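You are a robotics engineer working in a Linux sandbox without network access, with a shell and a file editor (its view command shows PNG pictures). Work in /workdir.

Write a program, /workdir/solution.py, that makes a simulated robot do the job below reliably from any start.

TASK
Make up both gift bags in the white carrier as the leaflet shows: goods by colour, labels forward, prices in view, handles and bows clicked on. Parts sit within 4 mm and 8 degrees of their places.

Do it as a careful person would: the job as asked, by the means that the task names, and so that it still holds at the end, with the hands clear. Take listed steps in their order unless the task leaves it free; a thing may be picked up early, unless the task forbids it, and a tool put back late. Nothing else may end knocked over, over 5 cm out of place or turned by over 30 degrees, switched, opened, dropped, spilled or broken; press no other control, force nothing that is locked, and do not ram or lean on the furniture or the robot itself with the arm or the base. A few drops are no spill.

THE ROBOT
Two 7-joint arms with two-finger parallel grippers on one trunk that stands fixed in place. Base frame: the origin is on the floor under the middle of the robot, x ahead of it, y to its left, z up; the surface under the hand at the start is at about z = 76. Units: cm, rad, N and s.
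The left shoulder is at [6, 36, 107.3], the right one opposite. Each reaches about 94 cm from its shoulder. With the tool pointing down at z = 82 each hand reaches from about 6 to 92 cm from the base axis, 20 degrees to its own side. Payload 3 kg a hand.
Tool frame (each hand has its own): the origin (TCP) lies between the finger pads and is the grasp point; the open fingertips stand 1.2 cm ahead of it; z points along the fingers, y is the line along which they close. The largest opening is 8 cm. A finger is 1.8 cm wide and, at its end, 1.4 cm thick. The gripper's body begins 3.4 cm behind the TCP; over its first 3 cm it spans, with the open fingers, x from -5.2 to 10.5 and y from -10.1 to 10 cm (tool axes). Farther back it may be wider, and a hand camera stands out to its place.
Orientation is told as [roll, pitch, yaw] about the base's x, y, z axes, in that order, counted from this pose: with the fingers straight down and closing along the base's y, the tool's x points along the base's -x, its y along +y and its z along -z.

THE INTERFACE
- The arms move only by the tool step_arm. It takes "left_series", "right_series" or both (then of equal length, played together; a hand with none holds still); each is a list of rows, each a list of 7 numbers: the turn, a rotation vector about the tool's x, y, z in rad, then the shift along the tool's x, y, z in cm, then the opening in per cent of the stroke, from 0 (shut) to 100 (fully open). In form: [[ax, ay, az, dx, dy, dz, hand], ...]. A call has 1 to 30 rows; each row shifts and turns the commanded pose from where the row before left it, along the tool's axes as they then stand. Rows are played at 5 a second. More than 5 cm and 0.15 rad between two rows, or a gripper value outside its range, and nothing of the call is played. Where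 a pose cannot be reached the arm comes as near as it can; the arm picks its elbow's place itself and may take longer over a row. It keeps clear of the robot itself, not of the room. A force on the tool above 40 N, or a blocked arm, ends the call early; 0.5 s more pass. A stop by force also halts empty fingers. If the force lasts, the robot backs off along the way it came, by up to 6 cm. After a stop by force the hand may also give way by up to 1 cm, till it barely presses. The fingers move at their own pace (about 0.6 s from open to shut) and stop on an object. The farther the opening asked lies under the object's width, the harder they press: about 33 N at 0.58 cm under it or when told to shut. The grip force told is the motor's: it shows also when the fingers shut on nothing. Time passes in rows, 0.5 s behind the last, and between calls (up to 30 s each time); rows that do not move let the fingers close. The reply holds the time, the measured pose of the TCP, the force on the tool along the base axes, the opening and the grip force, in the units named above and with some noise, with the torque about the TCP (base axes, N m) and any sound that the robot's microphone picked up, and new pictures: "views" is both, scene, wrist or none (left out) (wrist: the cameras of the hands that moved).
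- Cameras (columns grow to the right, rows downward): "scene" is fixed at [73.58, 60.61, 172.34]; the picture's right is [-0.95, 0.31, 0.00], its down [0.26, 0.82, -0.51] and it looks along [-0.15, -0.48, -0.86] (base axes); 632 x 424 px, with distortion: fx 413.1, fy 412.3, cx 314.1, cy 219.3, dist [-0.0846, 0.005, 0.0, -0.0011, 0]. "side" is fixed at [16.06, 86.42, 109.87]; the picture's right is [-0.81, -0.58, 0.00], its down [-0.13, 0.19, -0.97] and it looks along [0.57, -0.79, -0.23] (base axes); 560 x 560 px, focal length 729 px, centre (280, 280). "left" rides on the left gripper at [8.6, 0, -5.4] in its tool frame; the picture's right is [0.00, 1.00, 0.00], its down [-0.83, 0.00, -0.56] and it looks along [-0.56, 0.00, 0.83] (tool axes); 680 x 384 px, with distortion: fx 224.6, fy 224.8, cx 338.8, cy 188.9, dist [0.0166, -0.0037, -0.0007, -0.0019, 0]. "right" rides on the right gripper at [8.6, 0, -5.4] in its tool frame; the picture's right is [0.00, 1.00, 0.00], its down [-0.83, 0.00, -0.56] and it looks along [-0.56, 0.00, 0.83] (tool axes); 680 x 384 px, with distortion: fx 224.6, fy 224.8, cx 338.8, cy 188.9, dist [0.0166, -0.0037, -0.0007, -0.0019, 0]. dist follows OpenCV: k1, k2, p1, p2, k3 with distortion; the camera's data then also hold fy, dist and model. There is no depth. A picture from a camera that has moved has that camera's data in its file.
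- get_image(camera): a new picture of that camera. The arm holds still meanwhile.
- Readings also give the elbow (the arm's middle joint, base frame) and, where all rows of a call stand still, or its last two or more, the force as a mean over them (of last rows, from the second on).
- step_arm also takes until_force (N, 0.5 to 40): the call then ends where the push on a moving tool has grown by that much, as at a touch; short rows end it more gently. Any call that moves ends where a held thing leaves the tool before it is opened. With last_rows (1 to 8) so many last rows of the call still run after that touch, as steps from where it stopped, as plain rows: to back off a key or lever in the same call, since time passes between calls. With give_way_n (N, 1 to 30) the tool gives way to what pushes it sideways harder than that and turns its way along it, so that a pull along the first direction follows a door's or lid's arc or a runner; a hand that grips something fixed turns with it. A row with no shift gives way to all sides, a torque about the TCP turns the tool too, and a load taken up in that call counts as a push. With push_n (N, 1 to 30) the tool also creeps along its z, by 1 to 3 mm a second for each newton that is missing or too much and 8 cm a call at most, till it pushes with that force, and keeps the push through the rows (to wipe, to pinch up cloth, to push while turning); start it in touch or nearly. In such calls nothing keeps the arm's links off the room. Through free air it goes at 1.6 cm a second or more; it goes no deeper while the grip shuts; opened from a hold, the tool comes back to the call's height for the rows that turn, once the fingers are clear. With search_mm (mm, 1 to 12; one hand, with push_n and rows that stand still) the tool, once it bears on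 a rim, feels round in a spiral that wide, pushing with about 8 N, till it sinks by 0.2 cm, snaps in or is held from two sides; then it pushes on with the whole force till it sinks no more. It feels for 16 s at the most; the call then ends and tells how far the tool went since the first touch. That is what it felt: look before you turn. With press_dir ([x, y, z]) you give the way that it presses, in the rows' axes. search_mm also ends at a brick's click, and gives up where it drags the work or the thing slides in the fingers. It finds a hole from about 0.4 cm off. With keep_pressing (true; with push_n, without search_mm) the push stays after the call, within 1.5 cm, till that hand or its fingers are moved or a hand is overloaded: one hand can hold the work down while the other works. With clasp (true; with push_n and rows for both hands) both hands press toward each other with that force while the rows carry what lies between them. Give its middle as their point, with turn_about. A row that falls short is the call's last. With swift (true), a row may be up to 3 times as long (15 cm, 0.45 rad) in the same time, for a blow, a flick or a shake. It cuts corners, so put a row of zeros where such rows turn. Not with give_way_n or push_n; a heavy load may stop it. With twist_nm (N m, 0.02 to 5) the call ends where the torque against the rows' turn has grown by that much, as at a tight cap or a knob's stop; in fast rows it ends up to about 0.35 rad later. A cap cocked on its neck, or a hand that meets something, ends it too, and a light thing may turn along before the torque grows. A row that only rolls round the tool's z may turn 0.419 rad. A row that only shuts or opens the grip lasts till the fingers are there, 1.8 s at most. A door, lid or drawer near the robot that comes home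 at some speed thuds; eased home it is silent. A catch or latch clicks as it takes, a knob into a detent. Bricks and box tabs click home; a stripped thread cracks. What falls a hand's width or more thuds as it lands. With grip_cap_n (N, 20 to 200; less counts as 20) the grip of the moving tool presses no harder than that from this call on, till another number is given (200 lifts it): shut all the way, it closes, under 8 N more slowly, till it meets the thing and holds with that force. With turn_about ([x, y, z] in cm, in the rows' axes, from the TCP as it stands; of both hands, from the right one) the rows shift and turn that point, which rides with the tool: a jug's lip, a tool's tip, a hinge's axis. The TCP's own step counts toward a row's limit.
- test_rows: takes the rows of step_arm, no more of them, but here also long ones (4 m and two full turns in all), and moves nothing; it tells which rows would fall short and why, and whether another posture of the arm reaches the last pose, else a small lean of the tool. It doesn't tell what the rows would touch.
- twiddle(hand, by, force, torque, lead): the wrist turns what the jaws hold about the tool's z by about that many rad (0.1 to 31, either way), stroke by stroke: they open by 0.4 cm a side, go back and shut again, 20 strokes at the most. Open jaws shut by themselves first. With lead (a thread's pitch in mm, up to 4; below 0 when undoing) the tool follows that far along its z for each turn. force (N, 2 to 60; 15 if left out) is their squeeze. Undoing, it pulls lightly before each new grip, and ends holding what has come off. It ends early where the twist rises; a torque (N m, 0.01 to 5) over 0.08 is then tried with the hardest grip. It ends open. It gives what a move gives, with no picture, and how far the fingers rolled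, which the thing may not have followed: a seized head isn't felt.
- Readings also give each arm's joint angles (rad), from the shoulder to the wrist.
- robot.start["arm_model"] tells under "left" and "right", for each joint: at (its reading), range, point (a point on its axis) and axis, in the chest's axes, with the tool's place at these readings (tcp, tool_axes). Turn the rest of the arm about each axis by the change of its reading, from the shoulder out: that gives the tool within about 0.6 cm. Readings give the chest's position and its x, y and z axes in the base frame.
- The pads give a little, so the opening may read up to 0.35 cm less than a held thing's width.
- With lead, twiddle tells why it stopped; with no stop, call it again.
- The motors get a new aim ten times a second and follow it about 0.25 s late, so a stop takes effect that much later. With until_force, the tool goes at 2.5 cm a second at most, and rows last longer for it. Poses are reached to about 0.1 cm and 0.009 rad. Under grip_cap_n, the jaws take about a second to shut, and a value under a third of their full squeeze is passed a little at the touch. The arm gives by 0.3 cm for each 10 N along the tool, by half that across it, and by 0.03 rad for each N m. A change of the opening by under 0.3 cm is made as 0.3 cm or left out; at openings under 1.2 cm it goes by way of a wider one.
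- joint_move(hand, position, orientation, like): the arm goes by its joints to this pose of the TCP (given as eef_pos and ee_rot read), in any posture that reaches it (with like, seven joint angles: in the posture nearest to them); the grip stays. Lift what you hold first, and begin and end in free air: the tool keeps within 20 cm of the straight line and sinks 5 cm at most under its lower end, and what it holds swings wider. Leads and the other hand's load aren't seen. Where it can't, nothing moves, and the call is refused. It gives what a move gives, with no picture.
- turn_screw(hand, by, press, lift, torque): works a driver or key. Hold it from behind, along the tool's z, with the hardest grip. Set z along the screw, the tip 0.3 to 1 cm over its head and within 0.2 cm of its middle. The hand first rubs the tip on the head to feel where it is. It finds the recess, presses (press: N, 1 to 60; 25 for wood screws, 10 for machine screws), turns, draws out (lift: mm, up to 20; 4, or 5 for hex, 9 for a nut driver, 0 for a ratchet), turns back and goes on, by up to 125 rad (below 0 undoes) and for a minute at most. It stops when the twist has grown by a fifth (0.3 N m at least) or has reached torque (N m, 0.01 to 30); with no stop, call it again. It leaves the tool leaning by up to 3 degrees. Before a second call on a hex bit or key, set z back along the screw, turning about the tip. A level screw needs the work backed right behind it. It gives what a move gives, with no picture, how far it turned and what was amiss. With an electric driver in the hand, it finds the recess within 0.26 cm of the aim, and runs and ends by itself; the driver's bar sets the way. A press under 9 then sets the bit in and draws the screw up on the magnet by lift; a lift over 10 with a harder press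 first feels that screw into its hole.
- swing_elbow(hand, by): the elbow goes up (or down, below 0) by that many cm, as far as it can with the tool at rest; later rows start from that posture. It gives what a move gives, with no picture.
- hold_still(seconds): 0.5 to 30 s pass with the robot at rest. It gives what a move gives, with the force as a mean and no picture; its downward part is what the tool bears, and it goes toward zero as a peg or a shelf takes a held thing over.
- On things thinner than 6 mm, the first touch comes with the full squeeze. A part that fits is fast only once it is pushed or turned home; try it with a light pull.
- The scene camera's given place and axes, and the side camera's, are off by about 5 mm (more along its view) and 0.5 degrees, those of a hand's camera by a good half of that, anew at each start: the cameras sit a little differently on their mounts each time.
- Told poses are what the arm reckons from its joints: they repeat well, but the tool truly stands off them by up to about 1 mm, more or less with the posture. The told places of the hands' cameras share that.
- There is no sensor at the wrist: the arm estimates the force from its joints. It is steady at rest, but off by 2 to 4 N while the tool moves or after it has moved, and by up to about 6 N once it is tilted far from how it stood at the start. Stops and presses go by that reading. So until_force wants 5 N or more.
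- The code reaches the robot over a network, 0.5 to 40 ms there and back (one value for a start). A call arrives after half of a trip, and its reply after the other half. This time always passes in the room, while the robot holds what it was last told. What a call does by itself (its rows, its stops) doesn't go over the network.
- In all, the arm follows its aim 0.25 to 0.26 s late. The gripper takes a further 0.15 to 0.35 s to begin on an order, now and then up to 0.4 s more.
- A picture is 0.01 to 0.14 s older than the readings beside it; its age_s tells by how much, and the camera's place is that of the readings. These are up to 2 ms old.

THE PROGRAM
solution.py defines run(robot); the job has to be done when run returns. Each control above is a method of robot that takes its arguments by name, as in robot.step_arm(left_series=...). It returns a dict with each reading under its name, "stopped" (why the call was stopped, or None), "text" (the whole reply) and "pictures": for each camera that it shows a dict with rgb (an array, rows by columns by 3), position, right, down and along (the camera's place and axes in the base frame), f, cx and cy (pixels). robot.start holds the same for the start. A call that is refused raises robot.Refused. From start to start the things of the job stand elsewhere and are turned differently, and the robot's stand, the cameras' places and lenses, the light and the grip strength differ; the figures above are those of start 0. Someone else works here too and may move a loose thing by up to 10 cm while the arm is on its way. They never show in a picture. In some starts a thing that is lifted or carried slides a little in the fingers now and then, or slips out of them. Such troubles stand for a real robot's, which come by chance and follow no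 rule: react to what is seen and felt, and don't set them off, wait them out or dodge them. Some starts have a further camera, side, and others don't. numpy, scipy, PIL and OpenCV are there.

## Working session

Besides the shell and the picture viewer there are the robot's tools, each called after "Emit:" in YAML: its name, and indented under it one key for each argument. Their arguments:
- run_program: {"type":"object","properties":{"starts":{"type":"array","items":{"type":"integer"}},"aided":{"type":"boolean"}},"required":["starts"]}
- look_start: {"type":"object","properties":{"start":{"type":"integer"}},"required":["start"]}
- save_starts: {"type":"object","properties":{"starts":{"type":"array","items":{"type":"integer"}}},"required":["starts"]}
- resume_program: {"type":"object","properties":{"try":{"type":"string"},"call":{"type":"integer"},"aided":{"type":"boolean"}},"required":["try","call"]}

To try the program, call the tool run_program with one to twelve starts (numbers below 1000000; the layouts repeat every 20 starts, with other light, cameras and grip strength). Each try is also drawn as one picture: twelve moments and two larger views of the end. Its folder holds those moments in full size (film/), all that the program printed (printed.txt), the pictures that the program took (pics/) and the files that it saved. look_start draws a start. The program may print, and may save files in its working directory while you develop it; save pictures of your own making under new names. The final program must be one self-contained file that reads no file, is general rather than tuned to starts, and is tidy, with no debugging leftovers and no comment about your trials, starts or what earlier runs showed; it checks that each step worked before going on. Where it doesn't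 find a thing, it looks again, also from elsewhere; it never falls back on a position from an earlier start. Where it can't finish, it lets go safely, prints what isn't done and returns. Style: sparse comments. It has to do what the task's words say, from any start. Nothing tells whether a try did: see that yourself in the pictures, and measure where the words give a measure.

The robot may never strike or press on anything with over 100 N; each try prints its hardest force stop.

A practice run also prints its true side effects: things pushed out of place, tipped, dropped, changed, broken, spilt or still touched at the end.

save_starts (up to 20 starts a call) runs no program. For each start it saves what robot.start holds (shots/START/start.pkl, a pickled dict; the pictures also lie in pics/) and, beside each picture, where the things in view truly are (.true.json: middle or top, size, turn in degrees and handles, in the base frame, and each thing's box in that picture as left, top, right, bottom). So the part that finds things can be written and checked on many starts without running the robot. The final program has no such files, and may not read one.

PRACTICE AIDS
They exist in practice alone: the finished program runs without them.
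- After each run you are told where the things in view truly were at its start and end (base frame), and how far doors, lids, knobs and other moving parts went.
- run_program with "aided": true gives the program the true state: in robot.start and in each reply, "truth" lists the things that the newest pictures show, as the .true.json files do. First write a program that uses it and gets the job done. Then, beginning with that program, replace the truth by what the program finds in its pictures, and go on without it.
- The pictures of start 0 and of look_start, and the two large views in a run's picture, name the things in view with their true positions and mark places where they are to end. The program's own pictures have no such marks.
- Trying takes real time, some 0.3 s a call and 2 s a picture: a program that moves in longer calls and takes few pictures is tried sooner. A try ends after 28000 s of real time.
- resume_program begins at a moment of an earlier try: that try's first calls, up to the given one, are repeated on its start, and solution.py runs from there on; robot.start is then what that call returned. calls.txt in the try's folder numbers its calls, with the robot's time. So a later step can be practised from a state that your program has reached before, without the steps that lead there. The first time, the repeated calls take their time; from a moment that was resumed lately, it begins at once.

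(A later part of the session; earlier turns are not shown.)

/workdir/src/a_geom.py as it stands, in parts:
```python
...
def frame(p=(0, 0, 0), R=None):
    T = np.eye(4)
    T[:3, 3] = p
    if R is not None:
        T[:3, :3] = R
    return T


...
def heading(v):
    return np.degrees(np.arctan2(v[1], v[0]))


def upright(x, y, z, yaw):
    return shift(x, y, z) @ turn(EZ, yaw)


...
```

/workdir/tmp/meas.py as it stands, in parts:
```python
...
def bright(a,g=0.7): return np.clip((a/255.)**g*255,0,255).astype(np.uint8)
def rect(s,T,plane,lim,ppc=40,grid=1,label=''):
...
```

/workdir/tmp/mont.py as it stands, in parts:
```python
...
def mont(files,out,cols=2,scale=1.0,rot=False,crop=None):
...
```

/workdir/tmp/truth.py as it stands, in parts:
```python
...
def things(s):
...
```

```bash
cd /workdir && cat src/x_explore.py && cat tmp/ba.py tmp/meas.py tmp/mont.py tmp/show.py tmp/truth.py
```

```text
import pickle
CAM = frame([8.6, 0, -5.4], np.array([[0, 1, 0], [-0.8264, 0, -0.5632], [-0.5632, 0, 0.8264]]).T)
def boxpts(lo, hi, d=1.0):
    g = [np.linspace(a, b, max(2, int(np.ceil((b - a) / d)) + 1)) for a, b in zip(lo, hi)]
    P = np.stack(np.meshgrid(*g, indexing='ij'), -1).reshape(-1, 3)
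    return P[((P == lo) | (P == hi)).any(1)]
HP = np.vstack([boxpts([-3.5, -10.2, -10], [3.5, 10.2, -3.4]), boxpts([3.5, -2, -11], [10.6, 2, -3.4]), boxpts([-1, -6.6, -3.4], [1, 6.6, 1.2]), boxpts([-7, -7, -25], [9, 7, -10], 2)])
def obstacles(truth):
    obs = []
    for t in truth:
        c, s = np.array(t['centre']), np.array(t['size']) / 2
        if 'leaflet' in t['name']: continue
        if t['tilt'] > 20:
            s = np.array([s.max(), s.max(), (t['foot_top_z'][1] - t['foot_top_z'][0]) / 2])
        obs.append((inv(upright(*c, t['yaw'])), s))
    obs.append((inv(shift(100, 0, 56)), np.array([48, 80, 20])))
    return obs
def clearance(T, obs):
    P = apply(T, HP); m = 99
    for A, s in obs:
        d = np.abs(apply(A, P)) - s
        m = min(m, (np.linalg.norm(np.maximum(d, 0), axis=1) + np.minimum(d.max(1), 0)).min())
    return m
def interp(A, B, rv=None, v=4.5, w=0.14):
    if rv is None: rv = rotvec(inv(A) @ B)
    n = int(max(1, np.ceil(np.linalg.norm(A[:3, 3] - B[:3, 3]) / v), np.ceil(np.linalg.norm(rv) / w)))
    return [frame(A[:3, 3] + (B[:3, 3] - A[:3, 3]) * i / n, A[:3, :3] @ spin(rv * i / n)) for i in range(1, n + 1)]
class X:
    def __init__(s, robot, obs=()):
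        s.r = robot; s.last = robot.start; s.open = {h: 100.0 for h in HANDS}; s.obs = obs; s.shots = []; s.aim = {h: s.pose(h) for h in HANDS}
    def pose(s, h):
        return frame(s.last[h + '_eef_pos'], Rotation.from_euler('xyz', s.last[h + '_ee_rot']).as_matrix() @ DOWN[:3, :3])
    def play(s, h, path, still=0, **kw):
        rows = []; A = s.aim[h]
        for B in path:
            D = inv(A) @ B; rows.append([*rotvec(D), *D[:3, 3], s.open[h]]); A = B
        rows += [[0] * 6 + [s.open[h]]] * still
        for i in range(0, len(rows), 30):
            s.last = s.r.step_arm(**{h + '_series': [[float(x) for x in r] for r in rows[i:i + 30]]}, **kw)
            if s.last['stopped']: print('STOP', s.last['stopped']); break
        e = apart(s.pose(h), A); s.aim[h] = s.pose(h) if s.last['stopped'] or e[0] > 0.6 or e[1] > 2 else A
        if path: print(h[0], np.round(s.pose(h)[:3, 3], 2), 'err %.2f %.2f' % e, 'F', s.last[h + '_ft_force'], 'w', s.last[h + '_grip_width'])
    def line(s, h, B, v=4.5, w=0.14, **kw):
        s.play(h, interp(s.aim[h], B, v=v, w=w), **kw)
    def grip(s, h, g, **kw):
        s.open[h] = g; s.play(h, [], still=2, **kw)
        print(h, 'grip', s.last[h + '_grip_width'], s.last[h + '_grasp_force'], s.last[h + '_ft_force'], np.round(s.pose(h)[:3, 3], 2))
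    def track(s, h, path):
        q = np.array([s.last[h + '_joint angles']])
        for T in path:
            q, ok = solve_arm(h, T[None], q, 10)
            if not ok[0] or clearance(T, s.obs) < 1.0: return None
        return q[0]
    def go(s, h, B, **kw):
        A = s.aim[h]; rv = rotvec(inv(A) @ B)
        rvs = [rv] + ([rv - 2 * np.pi * unit(rv)] if np.linalg.norm(rv) > 1 else [])
        for z in (None, 100, 106, 114):
            for r in rvs:
                if z is None: path = interp(A, B, r)
                else:
                    A2, B2 = moved(A, [-(z > 110) * 8, 0, max(0, z - A[2, 3])]), moved(B, [-(z > 110) * 8, 0, max(0, z - B[2, 3])])
                    path = interp(A, A2) + interp(A2, B2, r) + interp(B2, B)
                q = s.track(h, path)
                if q is not None:
                    s.play(h, path, **kw); return True
        return False
    def snap(s, h, tag):
        r = s.r.get_image(camera=h)
        s.shots.append(dict(tag=tag, hand=h, pic=r['pictures'][h], T=s.pose(h), q=s.last[h + '_joint angles'], w=s.last[h + '_grip_width'], truth=r.get('truth'), poses={k: s.pose(k) for k in HANDS}, widths={k: s.last[k + '_grip_width'] for k in HANDS}))
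    def view(s, h, target, az, el, dist, flip, tag, aim=0):
        a = np.array([np.cos(np.radians(az)) * np.cos(np.radians(el)), np.sin(np.radians(az)) * np.cos(np.radians(el)), -np.sin(np.radians(el))])
        r = np.array([-np.sin(np.radians(az)), np.cos(np.radians(az)), 0]) * (-1 if flip else 1)
        for extra in (0, 2, 4, 7):
          for aim in (0, 12, 22):
            C = frame(np.array(target) - a * (dist + extra), np.array([r, np.cross(a, r), a]).T) @ turn(EX, -aim)
            T = C @ inv(CAM)
            if clearance(T, s.obs) > 1.2 and postures(h, [T])[1][0] and s.go(h, T, still=2):
                s.snap(h, '%s az%d el%d d%d f%d' % (tag, az, el, dist + extra, flip)); return True
        print('no view', tag, az, el, flip)
    def save(s):
        pickle.dump(s.shots, open('shots.pkl', 'wb'))
def leaflet_obs(dx, dy):
    return [(inv(shift(83.4 + dx, 20 + dy, 76) @ turn(EY, 10) @ shift(3, 0, 15)), np.array([3, 21, 15.5]))]

def tool(x, y, z, yaw=0, pitch=0): return upright(x, y, z, yaw) @ turn(EY, -pitch) @ DOWN
def rel(x, h, by, **kw): x.line(h, moved(x.aim[h], by), **kw)
def hold(x, h, t=1):
    x.last = x.r.hold_still(seconds=t); print('hold', x.last[h + '_eef_pos'], 'err %.2f %.2f' % apart(x.pose(h), x.aim[h]), x.last[h + '_ft_force'], x.last[h + '_moment'], x.last[h + '_grip_width'])
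def eye(target, az, el, dist, flip):
    a = np.array([np.cos(np.radians(az)) * np.cos(np.radians(el)), np.sin(np.radians(az)) * np.cos(np.radians(el)), -np.sin(np.radians(el))])
    r = np.array([-np.sin(np.radians(az)), np.cos(np.radians(az)), 0]) * (-1 if flip else 1)
    return frame(np.array(target) - a * dist, np.array([r, np.cross(a, r), a]).T) @ inv(CAM)
import pickle,sys,time
exec(open('/workdir/src/a_geom.py').read())
from scipy.optimize import least_squares
np.set_printoptions(precision=3,suppress=True,linewidth=160)
def undist(pic):
    K=np.array([[pic['f'],0,pic['cx']],[0,pic.get('fy',pic['f']),pic['cy']],[0,0,1]])
    m=cv2.initUndistortRectifyMap(K,np.array(pic['dist']),None,K,pic['rgb'].shape[1::-1],cv2.CV_32FC1)
    return cv2.remap(pic['rgb'],*m,cv2.INTER_CUBIC,borderMode=cv2.BORDER_REPLICATE),K
def told(pic):
    U,_,V=np.linalg.svd(np.array([pic['right'],pic['down'],pic['along']]).T)
    return frame(pic['position'],U@V)
def feats(s):
    im,K=undist(s['pic']); g=cv2.cvtColor(im,cv2.COLOR_RGB2GRAY)
    g=cv2.createCLAHE(2,(6,4)).apply(g)
    m=np.full(g.shape,255,np.uint8); m[360:]=0
    cv2.fillPoly(m,[np.array([[70,384],[200,245],[265,245],[265,305],[190,384]]),np.array([[610,384],[480,245],[415,245],[415,305],[490,384]])],0)
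    k,d=cv2.SIFT_create(1200,contrastThreshold=0.02,enable_precise_upscale=True).detectAndCompute(g,m)
    p=np.array([x.pt for x in k]); r=unit(np.c_[p,np.ones(len(p))]@np.linalg.inv(K).T)
    d=np.sqrt(d/d.sum(1,keepdims=True))
    return r,d
def resid(Ca,Cb,ra,rb):
    a=np.einsum('nij,nj->ni',Ca[:,:3,:3],ra); b=np.einsum('nij,nj->ni',Cb[:,:3,:3],rb); t=unit(Cb[:,:3,3]-Ca[:,:3,3])
    na=np.cross(t,a); nb=np.cross(t,b)
    return 224*(na*b).sum(1)/np.sqrt((na**2).sum(1)+(nb**2).sum(1)+1e-6)
def matches(S):
    F=[feats(s) for s in S]; C=np.array([told(s['pic']) for s in S]); M=[]
    for i in range(len(S)):
        for j in range(i):
            if np.linalg.norm(C[i,:3,3]-C[j,:3,3])<2: continue
            D=F[i][1]@F[j][1].T; b=D.argmax(1); top=np.sort(D,1)[:,-2:]; d=np.sqrt(np.maximum(2-2*top,0))
            a=np.nonzero((d[:,1]<0.8*d[:,0])&(D.argmax(0)[b]==np.arange(len(b))))[0]
            if len(a)<8: continue
            ra,rb=F[i][0][a],F[j][0][b[a]]
            e=resid(C[[i]*len(a)],C[[j]*len(a)],ra,rb); k=np.abs(e)<8
            if k.sum()>=8 and k.mean()>0.4: M.append(np.c_[np.full(k.sum(),i),np.full(k.sum(),j),ra[k],rb[k]])
    return C,np.vstack(M)
def calib(C,M,perview=False):
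    I,J=M[:,0].astype(int),M[:,1].astype(int)
    def cams(x):
        Cc=C@twist(x[:6])
        if perview: Cc=np.array([c@twist(y) for c,y in zip(Cc,x[6:].reshape(-1,6))])
        return Cc
    sg=np.array([.3,.3,.3,.005,.005,.005]+([.04,.04,.04,.001,.001,.001]*len(C) if perview else []))
    def f(x):
        Cc=cams(x); return np.r_[resid(Cc[I],Cc[J],M[:,2:5],M[:,5:8]),x/sg*0.3]
    x=np.zeros(len(sg))
    for sc in (2,0.4): r=least_squares(f,x,loss='cauchy',f_scale=sc,x_scale=sg); x=r.x
    return x,cams(x),np.median(np.abs(r.fun[:len(M)]))
if __name__=='__main__':
    S=pickle.load(open('runs/004_start0/shots.pkl','rb'))
    for h in HANDS:
        Sh=[s for s in S if s['hand']==h]
        print(np.array([np.r_[(inv(s['T'])@told(s['pic']))[:3,3],rotvec(inv(s['T'])@told(s['pic']))] for s in Sh[:4]]))
        t=time.time(); C,M=matches(Sh); print(h,len(M),time.time()-t)
        for pv in (False,True):
            x,Cc,m=calib(C,M,pv); print(x[:3],np.degrees(x[3:6]),m)
        print('per view std',x[6:].reshape(-1,6).std(0)*[1,1,1,57,57,57])
        for k in range(3):
            keep=np.random.RandomState(k).permutation(len(C))[:len(C)//2]
            xx,_,m=calib(C,M[np.isin(M[:,0],keep)&np.isin(M[:,1],keep)]); print('  half',xx[:3],np.degrees(xx[3:6]),m)
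        for s,c in zip(Sh,Cc): s['C']=c; s['im'],s['K']=undist(s['pic'])
    pickle.dump(S,open('tmp/S0.pkl','wb'))
import pickle,sys,time
sys.path.insert(0,'/workdir/tmp')
exec(open('/workdir/src/a_geom.py').read())
from mont import mont
np.set_printoptions(precision=3,suppress=True,linewidth=160)
def proj(s,P):
    c=apply(inv(s['C']),P); return c[...,:2]/np.maximum(c[...,2:],1e-3)*np.diag(s['K'])[:2]+s['K'][:2,2]
def bright(a,g=0.7): return np.clip((a/255.)**g*255,0,255).astype(np.uint8)
def rect(s,T,plane,lim,ppc=40,grid=1,label=''):
    ax,val=plane; u=np.arange(lim[0],lim[1],1/ppc); v=np.arange(lim[3],lim[2],-1/ppc); U,V=np.meshgrid(u,v)
    P=np.stack({'z':[U,V,0*U+val],'y':[U,0*U+val,V],'x':[0*U+val,U,V]}[ax],-1)
    px=proj(s,apply(T,P)).astype(np.float32)
    o=bright(cv2.remap(s['im'],px[...,0],px[...,1],cv2.INTER_CUBIC))[...,::-1].copy()
    for a in np.arange(np.ceil(lim[0]),lim[1],grid):
        for b in np.arange(np.ceil(lim[2]),lim[3],grid):
            cv2.drawMarker(o,(int(round((a-lim[0])*ppc)),int(round((lim[3]-b)*ppc))),(0,255,0) if a and b else (255,255,0),cv2.MARKER_CROSS,5,1)
        cv2.putText(o,'%g'%a,(int((a-lim[0])*ppc)-5,12),0,0.4,(255,0,0),1)
    for b in np.arange(np.ceil(lim[2]),lim[3],grid): cv2.putText(o,'%g'%b,(0,int((lim[3]-b)*ppc)+4),0,0.4,(255,0,0),1)
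    cv2.putText(o,label+' %s=%g'%plane,(25,30),0,0.55,(0,0,0),2)
    return o
def tri(S,obs):
    A=np.zeros((3,3)); b=np.zeros(3)
    for i,u,v in obs:
        s=S[i]; d=s['C'][:3,:3]@unit(np.linalg.solve(s['K'],[u,v,1])); M=np.eye(3)-np.outer(d,d); A+=M; b+=M@s['C'][:3,3]
    return np.linalg.solve(A,b)
import cv2,sys,numpy as np,glob
def mont(files,out,cols=2,scale=1.0,rot=False,crop=None):
    ims=[cv2.imread(f) if isinstance(f,str) else f for f in files]
    if crop: ims=[i[crop[1]:crop[3],crop[0]:crop[2]] for i in ims]
    if rot: ims=[cv2.rotate(i,cv2.ROTATE_180) for i in ims]
    ims=[cv2.resize(i,None,fx=scale,fy=scale,interpolation=cv2.INTER_CUBIC) for i in ims]
    h=max(i.shape[0] for i in ims); w=max(i.shape[1] for i in ims)
    rows=-(-len(ims)//cols); M=np.zeros((rows*h,cols*w,3),np.uint8)
    for k,i in enumerate(ims): M[k//cols*h:k//cols*h+i.shape[0],k%cols*w:k%cols*w+i.shape[1]]=i
    cv2.imwrite(out,M)
import pickle,sys,cv2,numpy as np
sys.path.insert(0,'/workdir/tmp')
from mont import *
def show(run,sel,out='tmp/a.png',cols=5,scale=0.95,crop=(140,540)):
    S=pickle.load(open(f'/workdir/runs/{run}/shots.pkl','rb')); ims=[]
    for i,s in enumerate(S):
        if not any(k in s['tag'] if isinstance(k,str) else k==i for k in sel): continue
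        a=np.ascontiguousarray(s['pic']['rgb'][...,::-1])
        if s['pic']['down'][2]>-0.05: a=cv2.rotate(a,cv2.ROTATE_180)
        a=np.clip((a/255.)**0.75*255,0,255).astype(np.uint8)[:,crop[0]:crop[1]].copy()
        cv2.putText(a,f"{i} {s['tag']}",(10,18),0,0.6,(0,255,0),2); ims.append(a)
    mont(ims,out,cols,scale)
import json
def things(s):
    th={}
    for c in ['scene','left','right','side']:
        try: d=json.load(open(f'/workdir/shots/{s}/pics/000_{c}.true.json'))
        except: continue
        for t in d['things']:
            th[(t['name'],tuple(t['centre']))]=t
    return [th[k] for k in sorted(th)]
```

View /workdir/start0/pics/000_scene.png

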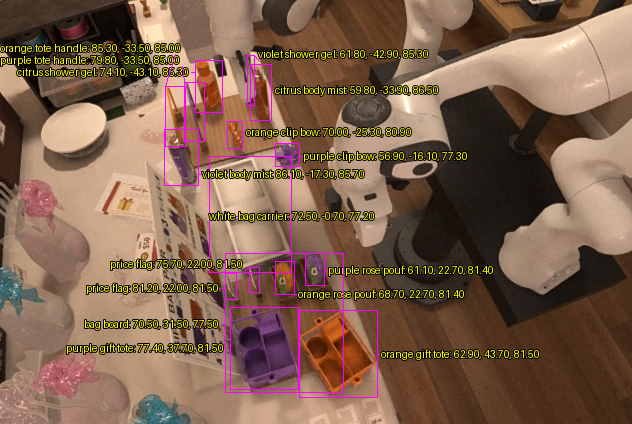

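```bash
cd /workdir && ls runs/003_start0/pics | head -30; cat > tmp/t1.py <<'E'
exec(open('tmp/meas.py').read())
S=pickle.load(open('tmp/S0.pkl','rb'))
ims=[]
for i in [0,2,4,7,9,13,15,18,20,25,27,30,33,35,36]:
    s=S[i]; a=np.ascontiguousarray(s['im'][...,::-1])
    if s['C'][2,1]>-0.05: a=cv2.rotate(a,cv2.ROTATE_180)
    a=bright(a).copy(); cv2.putText(a,f"{i} {s['tag']}",(10,18),0,0.6,(0,255,0),2); ims.append(a)
mont(ims,'tmp/a.png',3,0.95)
E
python tmp/t1.py; cat src/e1.py
```

```text
000_left.json
000_left.png
000_right.json
000_right.png
000_scene.json
000_scene.png
000_side.json
000_side.png
005_left.json
005_left.png
007_left.json
007_left.png
009_left.json
009_left.png
011_left.json
011_left.png
013_left.json
013_left.png
016_left.json
016_left.png
018_left.json
018_left.png
def run(robot):
    x = X(robot)
    x.move('right', [50, -50, 112], rpy(0, 0, 0))
    x.move('left', [53, 22, 112])
    r = x.look('left', [62, 20, 102], [88, 20, 92])
    print(r['text']); print(r.keys())
    x.look('left', [71, 31, 105], [90, 31, 97])
    x.look('left', [71, 20, 105], [90, 20, 97])
    x.look('left', [71, 8, 105], [90, 8, 97])
    x.look('left', [70, 6, 96], [86, 6, 86])
    x.look('left', [69, 18, 99], [86, 18, 86])
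    x.look('left', [69, 31, 101], [86, 31, 86])
```

View /workdir/tmp/a.png

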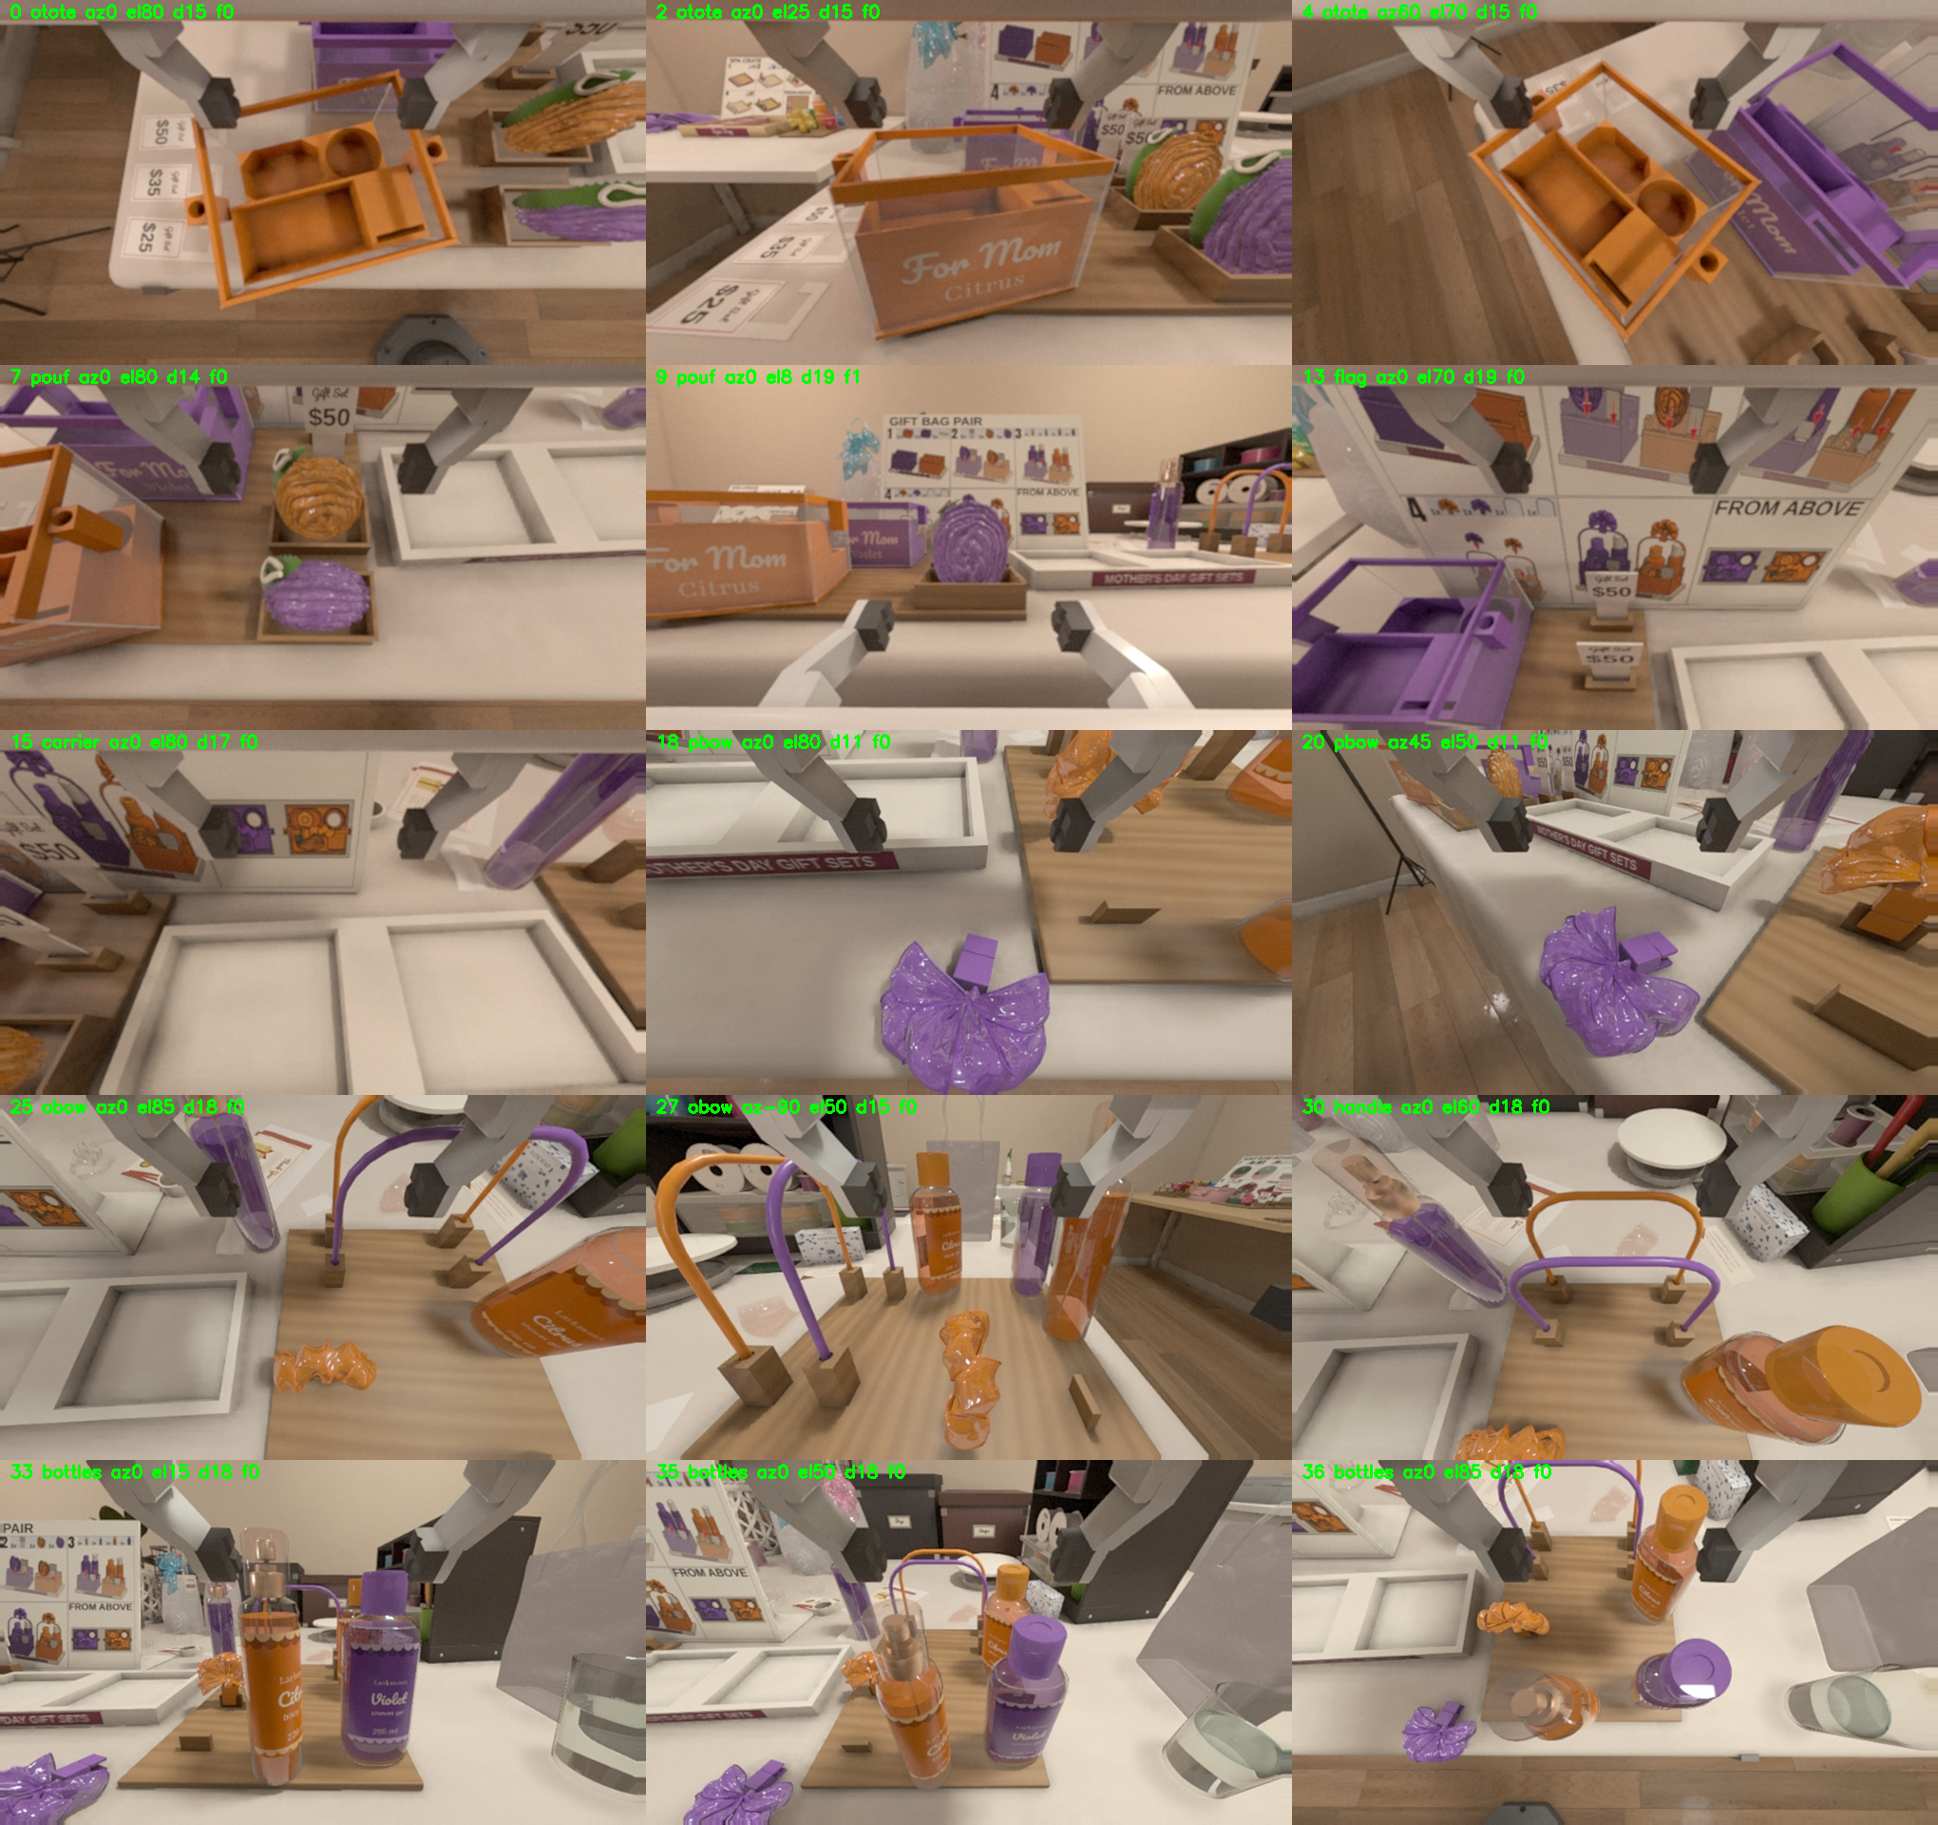

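```bash
cd /workdir && cat > tmp/t1.py <<'E'
exec(open('tmp/meas.py').read())
import glob
fs=['runs/003_start0/pics/%03d_left.png'%i for i in (7,9,11,13,16,18)]
ims=[bright(cv2.rotate(cv2.imread(f),cv2.ROTATE_180))[20:,120:560] for f in fs]
mont(ims,'tmp/a.png',3,1.45)
E
python tmp/t1.py; python - <<'E'
import sys; sys.path.insert(0,'/workdir/tmp')
from truth import things
import json
for t in things(0): print(json.dumps(t))
E
```

```text
{"name": "bag board", "centre": [70.5, 31.5, 77.5], "size": [26.6, 25.0, 3.0], "yaw": -90.0, "tilt": 0, "foot_top_z": [76.0, 79.0], "box": [4, 346, 331, 492]}
{"name": "citrus body mist", "centre": [59.8, -33.9, 86.5], "size": [4.5, 4.5, 19.4], "yaw": -38.0, "tilt": 0, "foot_top_z": [76.8, 96.2], "box": [467, 188, 499, 303]}
{"name": "citrus shower gel", "centre": [74.1, -43.1, 85.3], "size": [6.6, 4.5, 17.0], "yaw": -137.0, "tilt": 0, "foot_top_z": [76.8, 93.8], "box": [410, 192, 447, 282]}
{"name": "orange clip bow", "centre": [70.0, -25.3, 80.9], "size": [7.9, 3.5, 7.0], "yaw": -90.0, "tilt": 0, "foot_top_z": [77.4, 84.4], "box": [391, 258, 422, 300]}
{"name": "orange gift tote", "centre": [62.9, 43.7, 81.5], "size": [15.6, 10.8, 9.5], "yaw": -76.0, "tilt": 0, "foot_top_z": [76.8, 86.3], "box": [40, 345, 225, 516]}
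{"name": "orange rose pouf", "centre": [68.7, 22.7, 81.4], "size": [6.7, 4.1, 9.2], "yaw": -90.0, "tilt": 0, "foot_top_z": [76.8, 86.0], "box": [204, 313, 259, 386]}
{"name": "orange tote handle", "centre": [85.3, -33.5, 85.0], "size": [15.0, 0.6, 16.4], "yaw": -90.0, "tilt": 0, "foot_top_z": [76.8, 93.2], "box": [332, 196, 373, 268]}
{"name": "price flag", "centre": [75.7, 22.0, 81.5], "size": [4.2, 0.2, 9.5], "yaw": -90.0, "tilt": 3, "foot_top_z": [76.8, 86.3], "box": [181, 298, 207, 356]}
{"name": "price flag", "centre": [81.2, 22.0, 81.5], "size": [4.2, 0.2, 9.5], "yaw": -90.0, "tilt": 3, "foot_top_z": [76.8, 86.3], "box": [149, 292, 175, 351]}
{"name": "purple clip bow", "centre": [56.9, -16.1, 77.3], "size": [7.9, 3.5, 7.0], "yaw": -105.0, "tilt": 80, "foot_top_z": [74.9, 79.6], "box": [431, 313, 482, 339]}
{"name": "purple gift tote", "centre": [77.4, 37.7, 81.5], "size": [15.6, 10.8, 9.5], "yaw": -90.0, "tilt": 0, "foot_top_z": [76.8, 86.3], "box": [1, 309, 165, 444]}
{"name": "purple rose pouf", "centre": [61.1, 22.7, 81.4], "size": [6.7, 4.1, 9.2], "yaw": -90.0, "tilt": 0, "foot_top_z": [76.8, 86.0], "box": [255, 324, 312, 401]}
{"name": "purple tote handle", "centre": [79.8, -33.5, 85.0], "size": [15.0, 0.6, 16.4], "yaw": -90.0, "tilt": 0, "foot_top_z": [76.8, 93.2], "box": [358, 198, 398, 272]}
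{"name": "violet body mist", "centre": [86.1, -17.3, 85.7], "size": [4.5, 4.5, 19.4], "yaw": 94.0, "tilt": 0, "foot_top_z": [76.0, 95.4], "box": [289, 192, 316, 306]}
{"name": "violet shower gel", "centre": [61.8, -42.9, 85.3], "size": [6.6, 4.5, 17.0], "yaw": -90.0, "tilt": 0, "foot_top_z": [76.8, 93.8], "box": [474, 196, 506, 292]}
{"name": "white bag carrier", "centre": [72.5, -0.7, 77.2], "size": [33.0, 13.2, 2.4], "yaw": -87.0, "tilt": 0, "foot_top_z": [76.0, 78.4], "box": [253, 295, 402, 373]}
```

View /workdir/tmp/a.png

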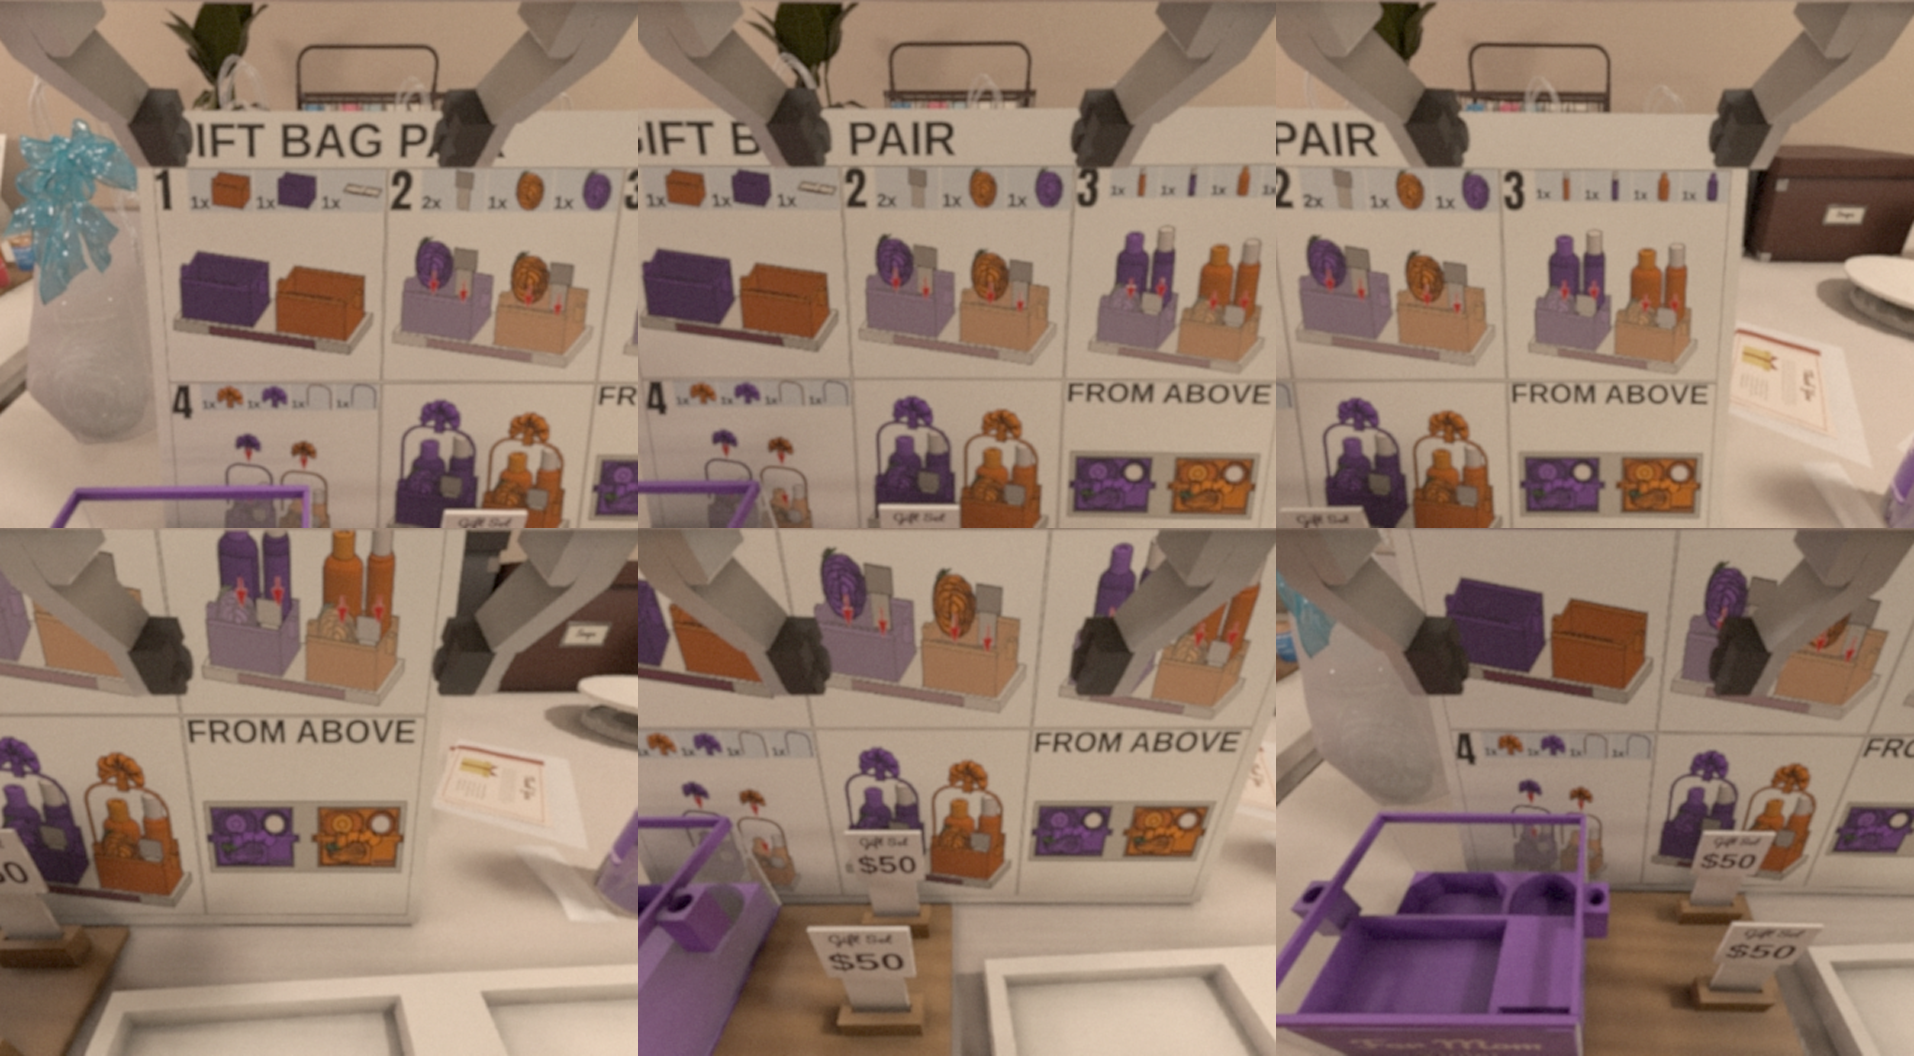

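```bash
cd /workdir && python - <<'E'
import sys; sys.path.insert(0,'/workdir/tmp')
from truth import things
import numpy as np,pickle
for s in range(20):
    th=things(s); d={}
    for t in th: d.setdefault(t['name'],t)
    def f(n): 
        t=d.get(n); return '%5.1f %5.1f %4d'%(*t['centre'][:2],t['yaw']) if t else '      -         '
    print(s,'|'.join(f(n) for n in ['white bag carrier','gift bag leaflet','bag board','bottle board','water glass','orange tote handle']), [ (t['name'],t['centre'][:2]) for t in th if 'hang' in t['name']][:1])
print(sorted({t['name'] for s in range(20) for t in things(s)}))
print([t for s in range(20) for t in things(s) if t['name'] in('water glass','gift bag leaflet')][:3])
E
cat > tmp/t1.py <<'E'
exec(open('tmp/meas.py').read())
ims=[]
for s in range(20):
    st=pickle.load(open(f'shots/{s}/start.pkl','rb')); p=st['pictures']['scene']
    K=np.array([[p['f'],0,p['cx']],[0,p.get('fy',p['f']),p['cy']],[0,0,1]])
    C=frame(p['position'],np.array([p['right'],p['down'],p['along']]).T)
    if s in (1,4,5,8,10,14): ims.append(bright(p['rgb'][...,::-1]).copy())
mont(ims,'tmp/a.png',3,1)
E
python tmp/t1.py
```

```text
0  72.5  -0.7  -87|      -         | 70.5  31.5  -90|      -         |      -         | 85.3 -33.5  -90 []
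1  74.0  -1.0  -90|      -         |      -         |      -         |      -         | 85.3 -33.5  -90 [('25 dollar hang tag', [58.8, 58.7])]
2  79.0   4.0  -90|      -         |      -         | 77.8 -28.5  -90|      -         | 90.3 -28.5  -90 []
3  78.1   4.1  -93|      -         |      -         |      -         | 65.0 -58.3  -90| 91.1 -27.9  -87 []
4  71.5  -1.1  -88|      -         |      -         | 74.7 -32.8  -90|      -         | 87.2 -32.7  -90 []
5  69.0  -6.0  -90|      -         | 64.5  29.9  -89|      -         |      -         | 81.5 -38.6  -91 []
6  74.0   9.0  -90|      -         | 70.5  41.5  -90|      -         |      -         | 85.4 -22.2  -86 []
7  78.7  -1.1  -87|      -         | 75.5  31.5  -90|      -         |      -         | 90.3 -33.5  -90 []
8  79.0   4.0  -90|      -         | 75.5  36.5  -90|      -         |      -         | 90.3 -28.5  -90 []
9  74.0  -1.0  -90| 89.2  20.0  -90|      -         |      -         |      -         | 85.3 -33.5  -90 []
10  77.9  -0.5  -86|      -         | 74.2  32.9  -86|      -         |      -         | 91.3 -32.3  -88 []
11  71.4   4.2  -92|      -         |      -         | 72.8 -28.5  -90|      -         | 85.3 -28.5  -90 []
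12  77.4   4.4  -90|      -         | 75.5  36.5  -90|      -         |      -         | 90.9 -29.7  -94 []
13  72.6   4.4  -89|      -         | 70.5  36.5  -90|      -         |      -         | 87.0 -29.9  -91 []
14  79.6 -10.2  -92|      -         | 75.5  21.5  -90|      -         |      -         | 90.3 -43.5  -90 []
15  66.4   5.7  -83|      -         |      -         | 69.0 -27.5  -92|      -         | 81.5 -27.9  -92 []
16  79.0 -11.0  -90|      -         | 75.5  21.5  -90|      -         |      -         | 90.3 -43.5  -90 []
17  74.0  -6.0  -90| 89.2  15.0  -90|      -         |      -         |      -         | 85.2 -37.5  -88 []
18  73.9 -11.0  -90|      -         |      -         |      -         |      -         | 86.6 -44.7  -93 [('25 dollar hang tag', [58.8, 48.7])]
19  69.0   9.0  -90|      -         |      -         | 67.8 -23.5  -90|      -         | 80.3 -23.5  -90 []
['25 dollar hang tag', 'bag board', 'bottle board', 'citrus body mist', 'citrus shower gel', 'gift bag leaflet', 'orange clip bow', 'orange gift tote', 'orange rose pouf', 'orange tote handle', 'price flag', 'purple clip bow', 'purple gift tote', 'purple rose pouf', 'purple tote handle', 'violet body mist', 'violet shower gel', 'water glass', 'white bag carrier']
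[{'name': 'water glass', 'centre': [65.0, -58.3, 81.3], 'size': [7.2, 7.2, 10.5], 'yaw': -90.0, 'tilt': 0, 'foot_top_z': [76.0, 86.5], 'box': [433, 203, 466, 254]}, {'name': 'gift bag leaflet', 'centre': [89.2, 20.0, 90.8], 'size': [42.0, 11.5, 29.6], 'yaw': -90.0, 'tilt': 0, 'foot_top_z': [76.0, 105.6], 'box': [68, 208, 229, 401]}, {'name': 'gift bag leaflet', 'centre': [89.2, 15.0, 90.8], 'size': [42.0, 11.5, 29.6], 'yaw': -90.0, 'tilt': 0, 'foot_top_z': [76.0, 105.6], 'box': [0, 193, 222, 412]}]
```

View /workdir/tmp/a.png

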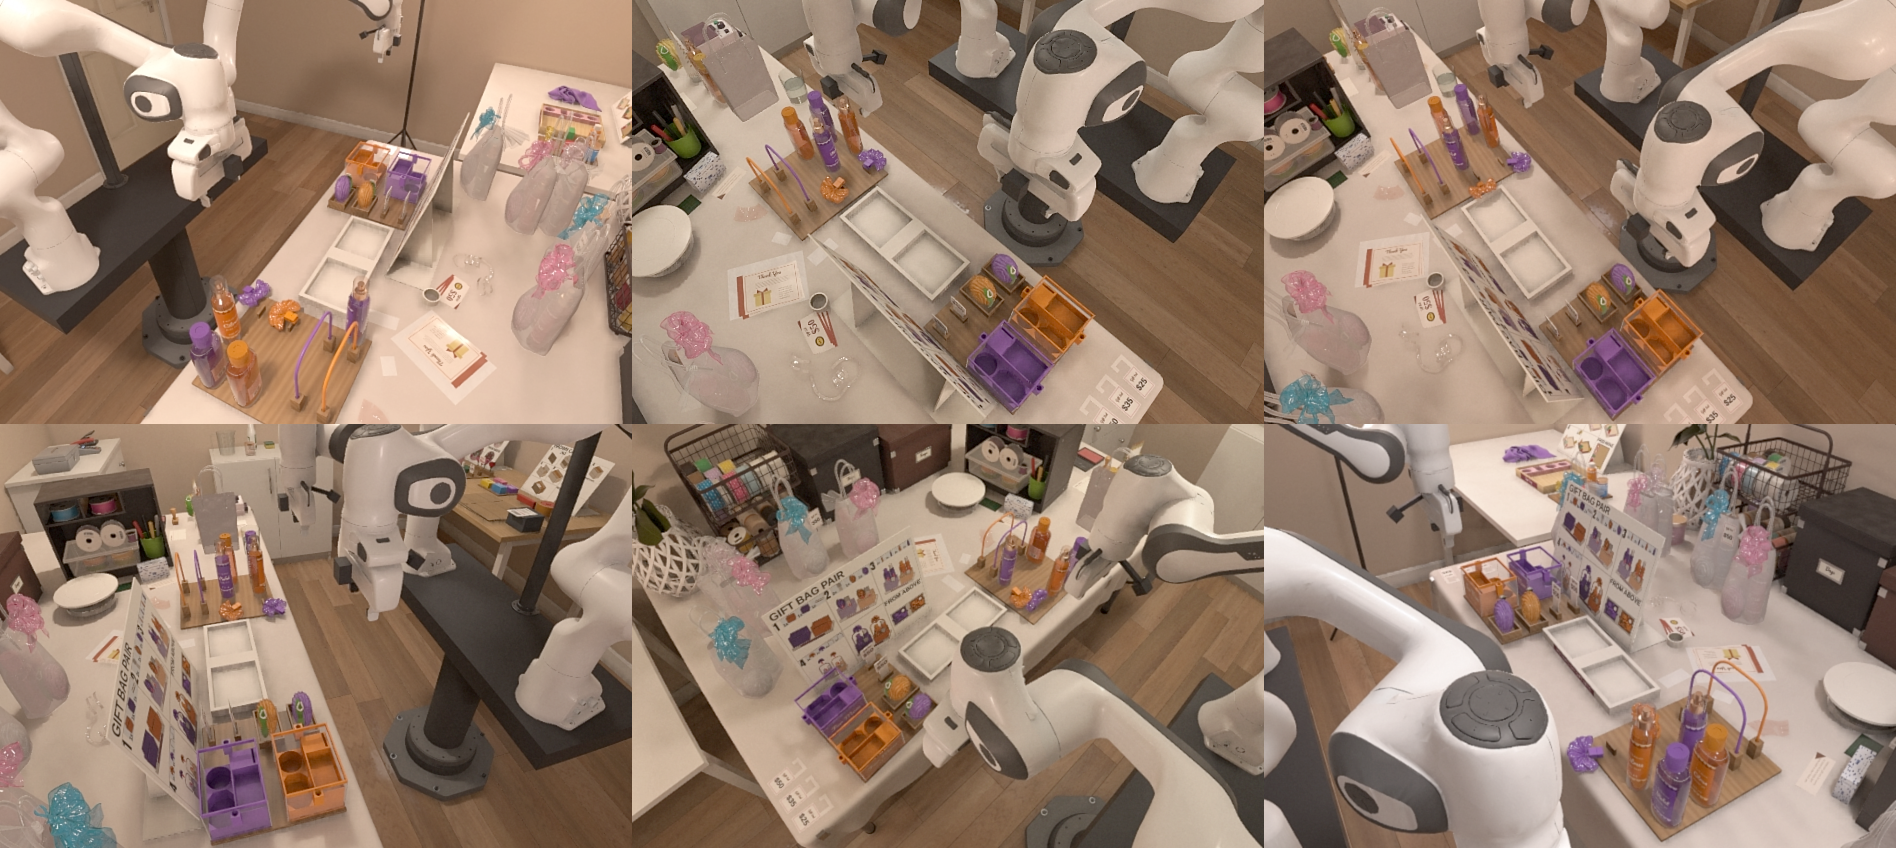

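```bash
cd /workdir && cat > tmp/t1.py <<'E'
exec(open('tmp/meas.py').read())
S=pickle.load(open('tmp/S6.pkl','rb'))
print([(i,s['tag']) for i,s in enumerate(S)])
S0=pickle.load(open('tmp/S0.pkl','rb'))
ims=[]
def facing(s,p): 
    d=s['C'][:3,3]-p; return upright(*p,heading(d)+90)
for i,p,lim in [(33,[59.8,-33.9,76.8],(-4,4,-1,21)),(34,[59.8,-33.9,76.8],(-4,4,-1,21)),(33,[61.8,-42.9,76.8],(-5,5,-1,21)),(34,[61.8,-42.9,76.8],(-5,5,-1,21)),(27,[74.1,-43.1,76.8],(-5,5,-1,21))]:
    ims.append(rect(S0[i],facing(S0[i],np.array(p)),('y',0),lim,38,1,str(i)))
cv2.imwrite('tmp/a.png',np.hstack(ims))
E
python tmp/t1.py
```

```text
[(0, 'fing'), (1, 'fing'), (2, 'fing'), (3, 'fing'), (4, 'fing'), (5, 'pre'), (6, 'at'), (7, 'grip'), (8, 'up'), (9, 'bow'), (10, 'bow'), (11, 'bow'), (12, 'bow'), (13, 'bow'), (14, 'bow'), (15, 'bow'), (16, 'bow'), (17, 'bow'), (18, 'bow'), (19, 'bow'), (20, 'bow'), (21, 'bow'), (22, 'bow'), (23, 'bow'), (24, 'bow'), (25, 'bow'), (26, 'bow'), (27, 'bow'), (28, 'bow'), (29, 'bow'), (30, 'bow'), (31, 'bow'), (32, 'bow'), (33, 'bow'), (34, 'bow'), (35, 'bow'), (36, 'omist pre'), (37, 'omist own'), (38, 'omist'), (39, 'omist'), (40, 'omist'), (41, 'omist'), (42, 'omist'), (43, 'omist'), (44, 'omist'), (45, 'omist'), (46, 'omist'), (47, 'pgel pre'), (48, 'pgel own'), (49, 'pgel'), (50, 'pgel'), (51, 'pgel'), (52, 'pgel'), (53, 'pgel'), (54, 'pgel'), (55, 'pgel'), (56, 'pgel'), (57, 'pgel'), (58, 'ogel pre'), (59, 'ogel own'), (60, 'ogel'), (61, 'ogel'), (62, 'ogel'), (63, 'ogel'), (64, 'ogel'), (65, 'ogel'), (66, 'ogel'), (67, 'ogel'), (68, 'ogel'), (69, 'pmist pre'), (70, 'pmist own'), (71, 'pmist'), (72, 'pmist'), (73, 'pmist'), (74, 'pmist'), (75, 'pmist'), (76, 'pmist')]
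```

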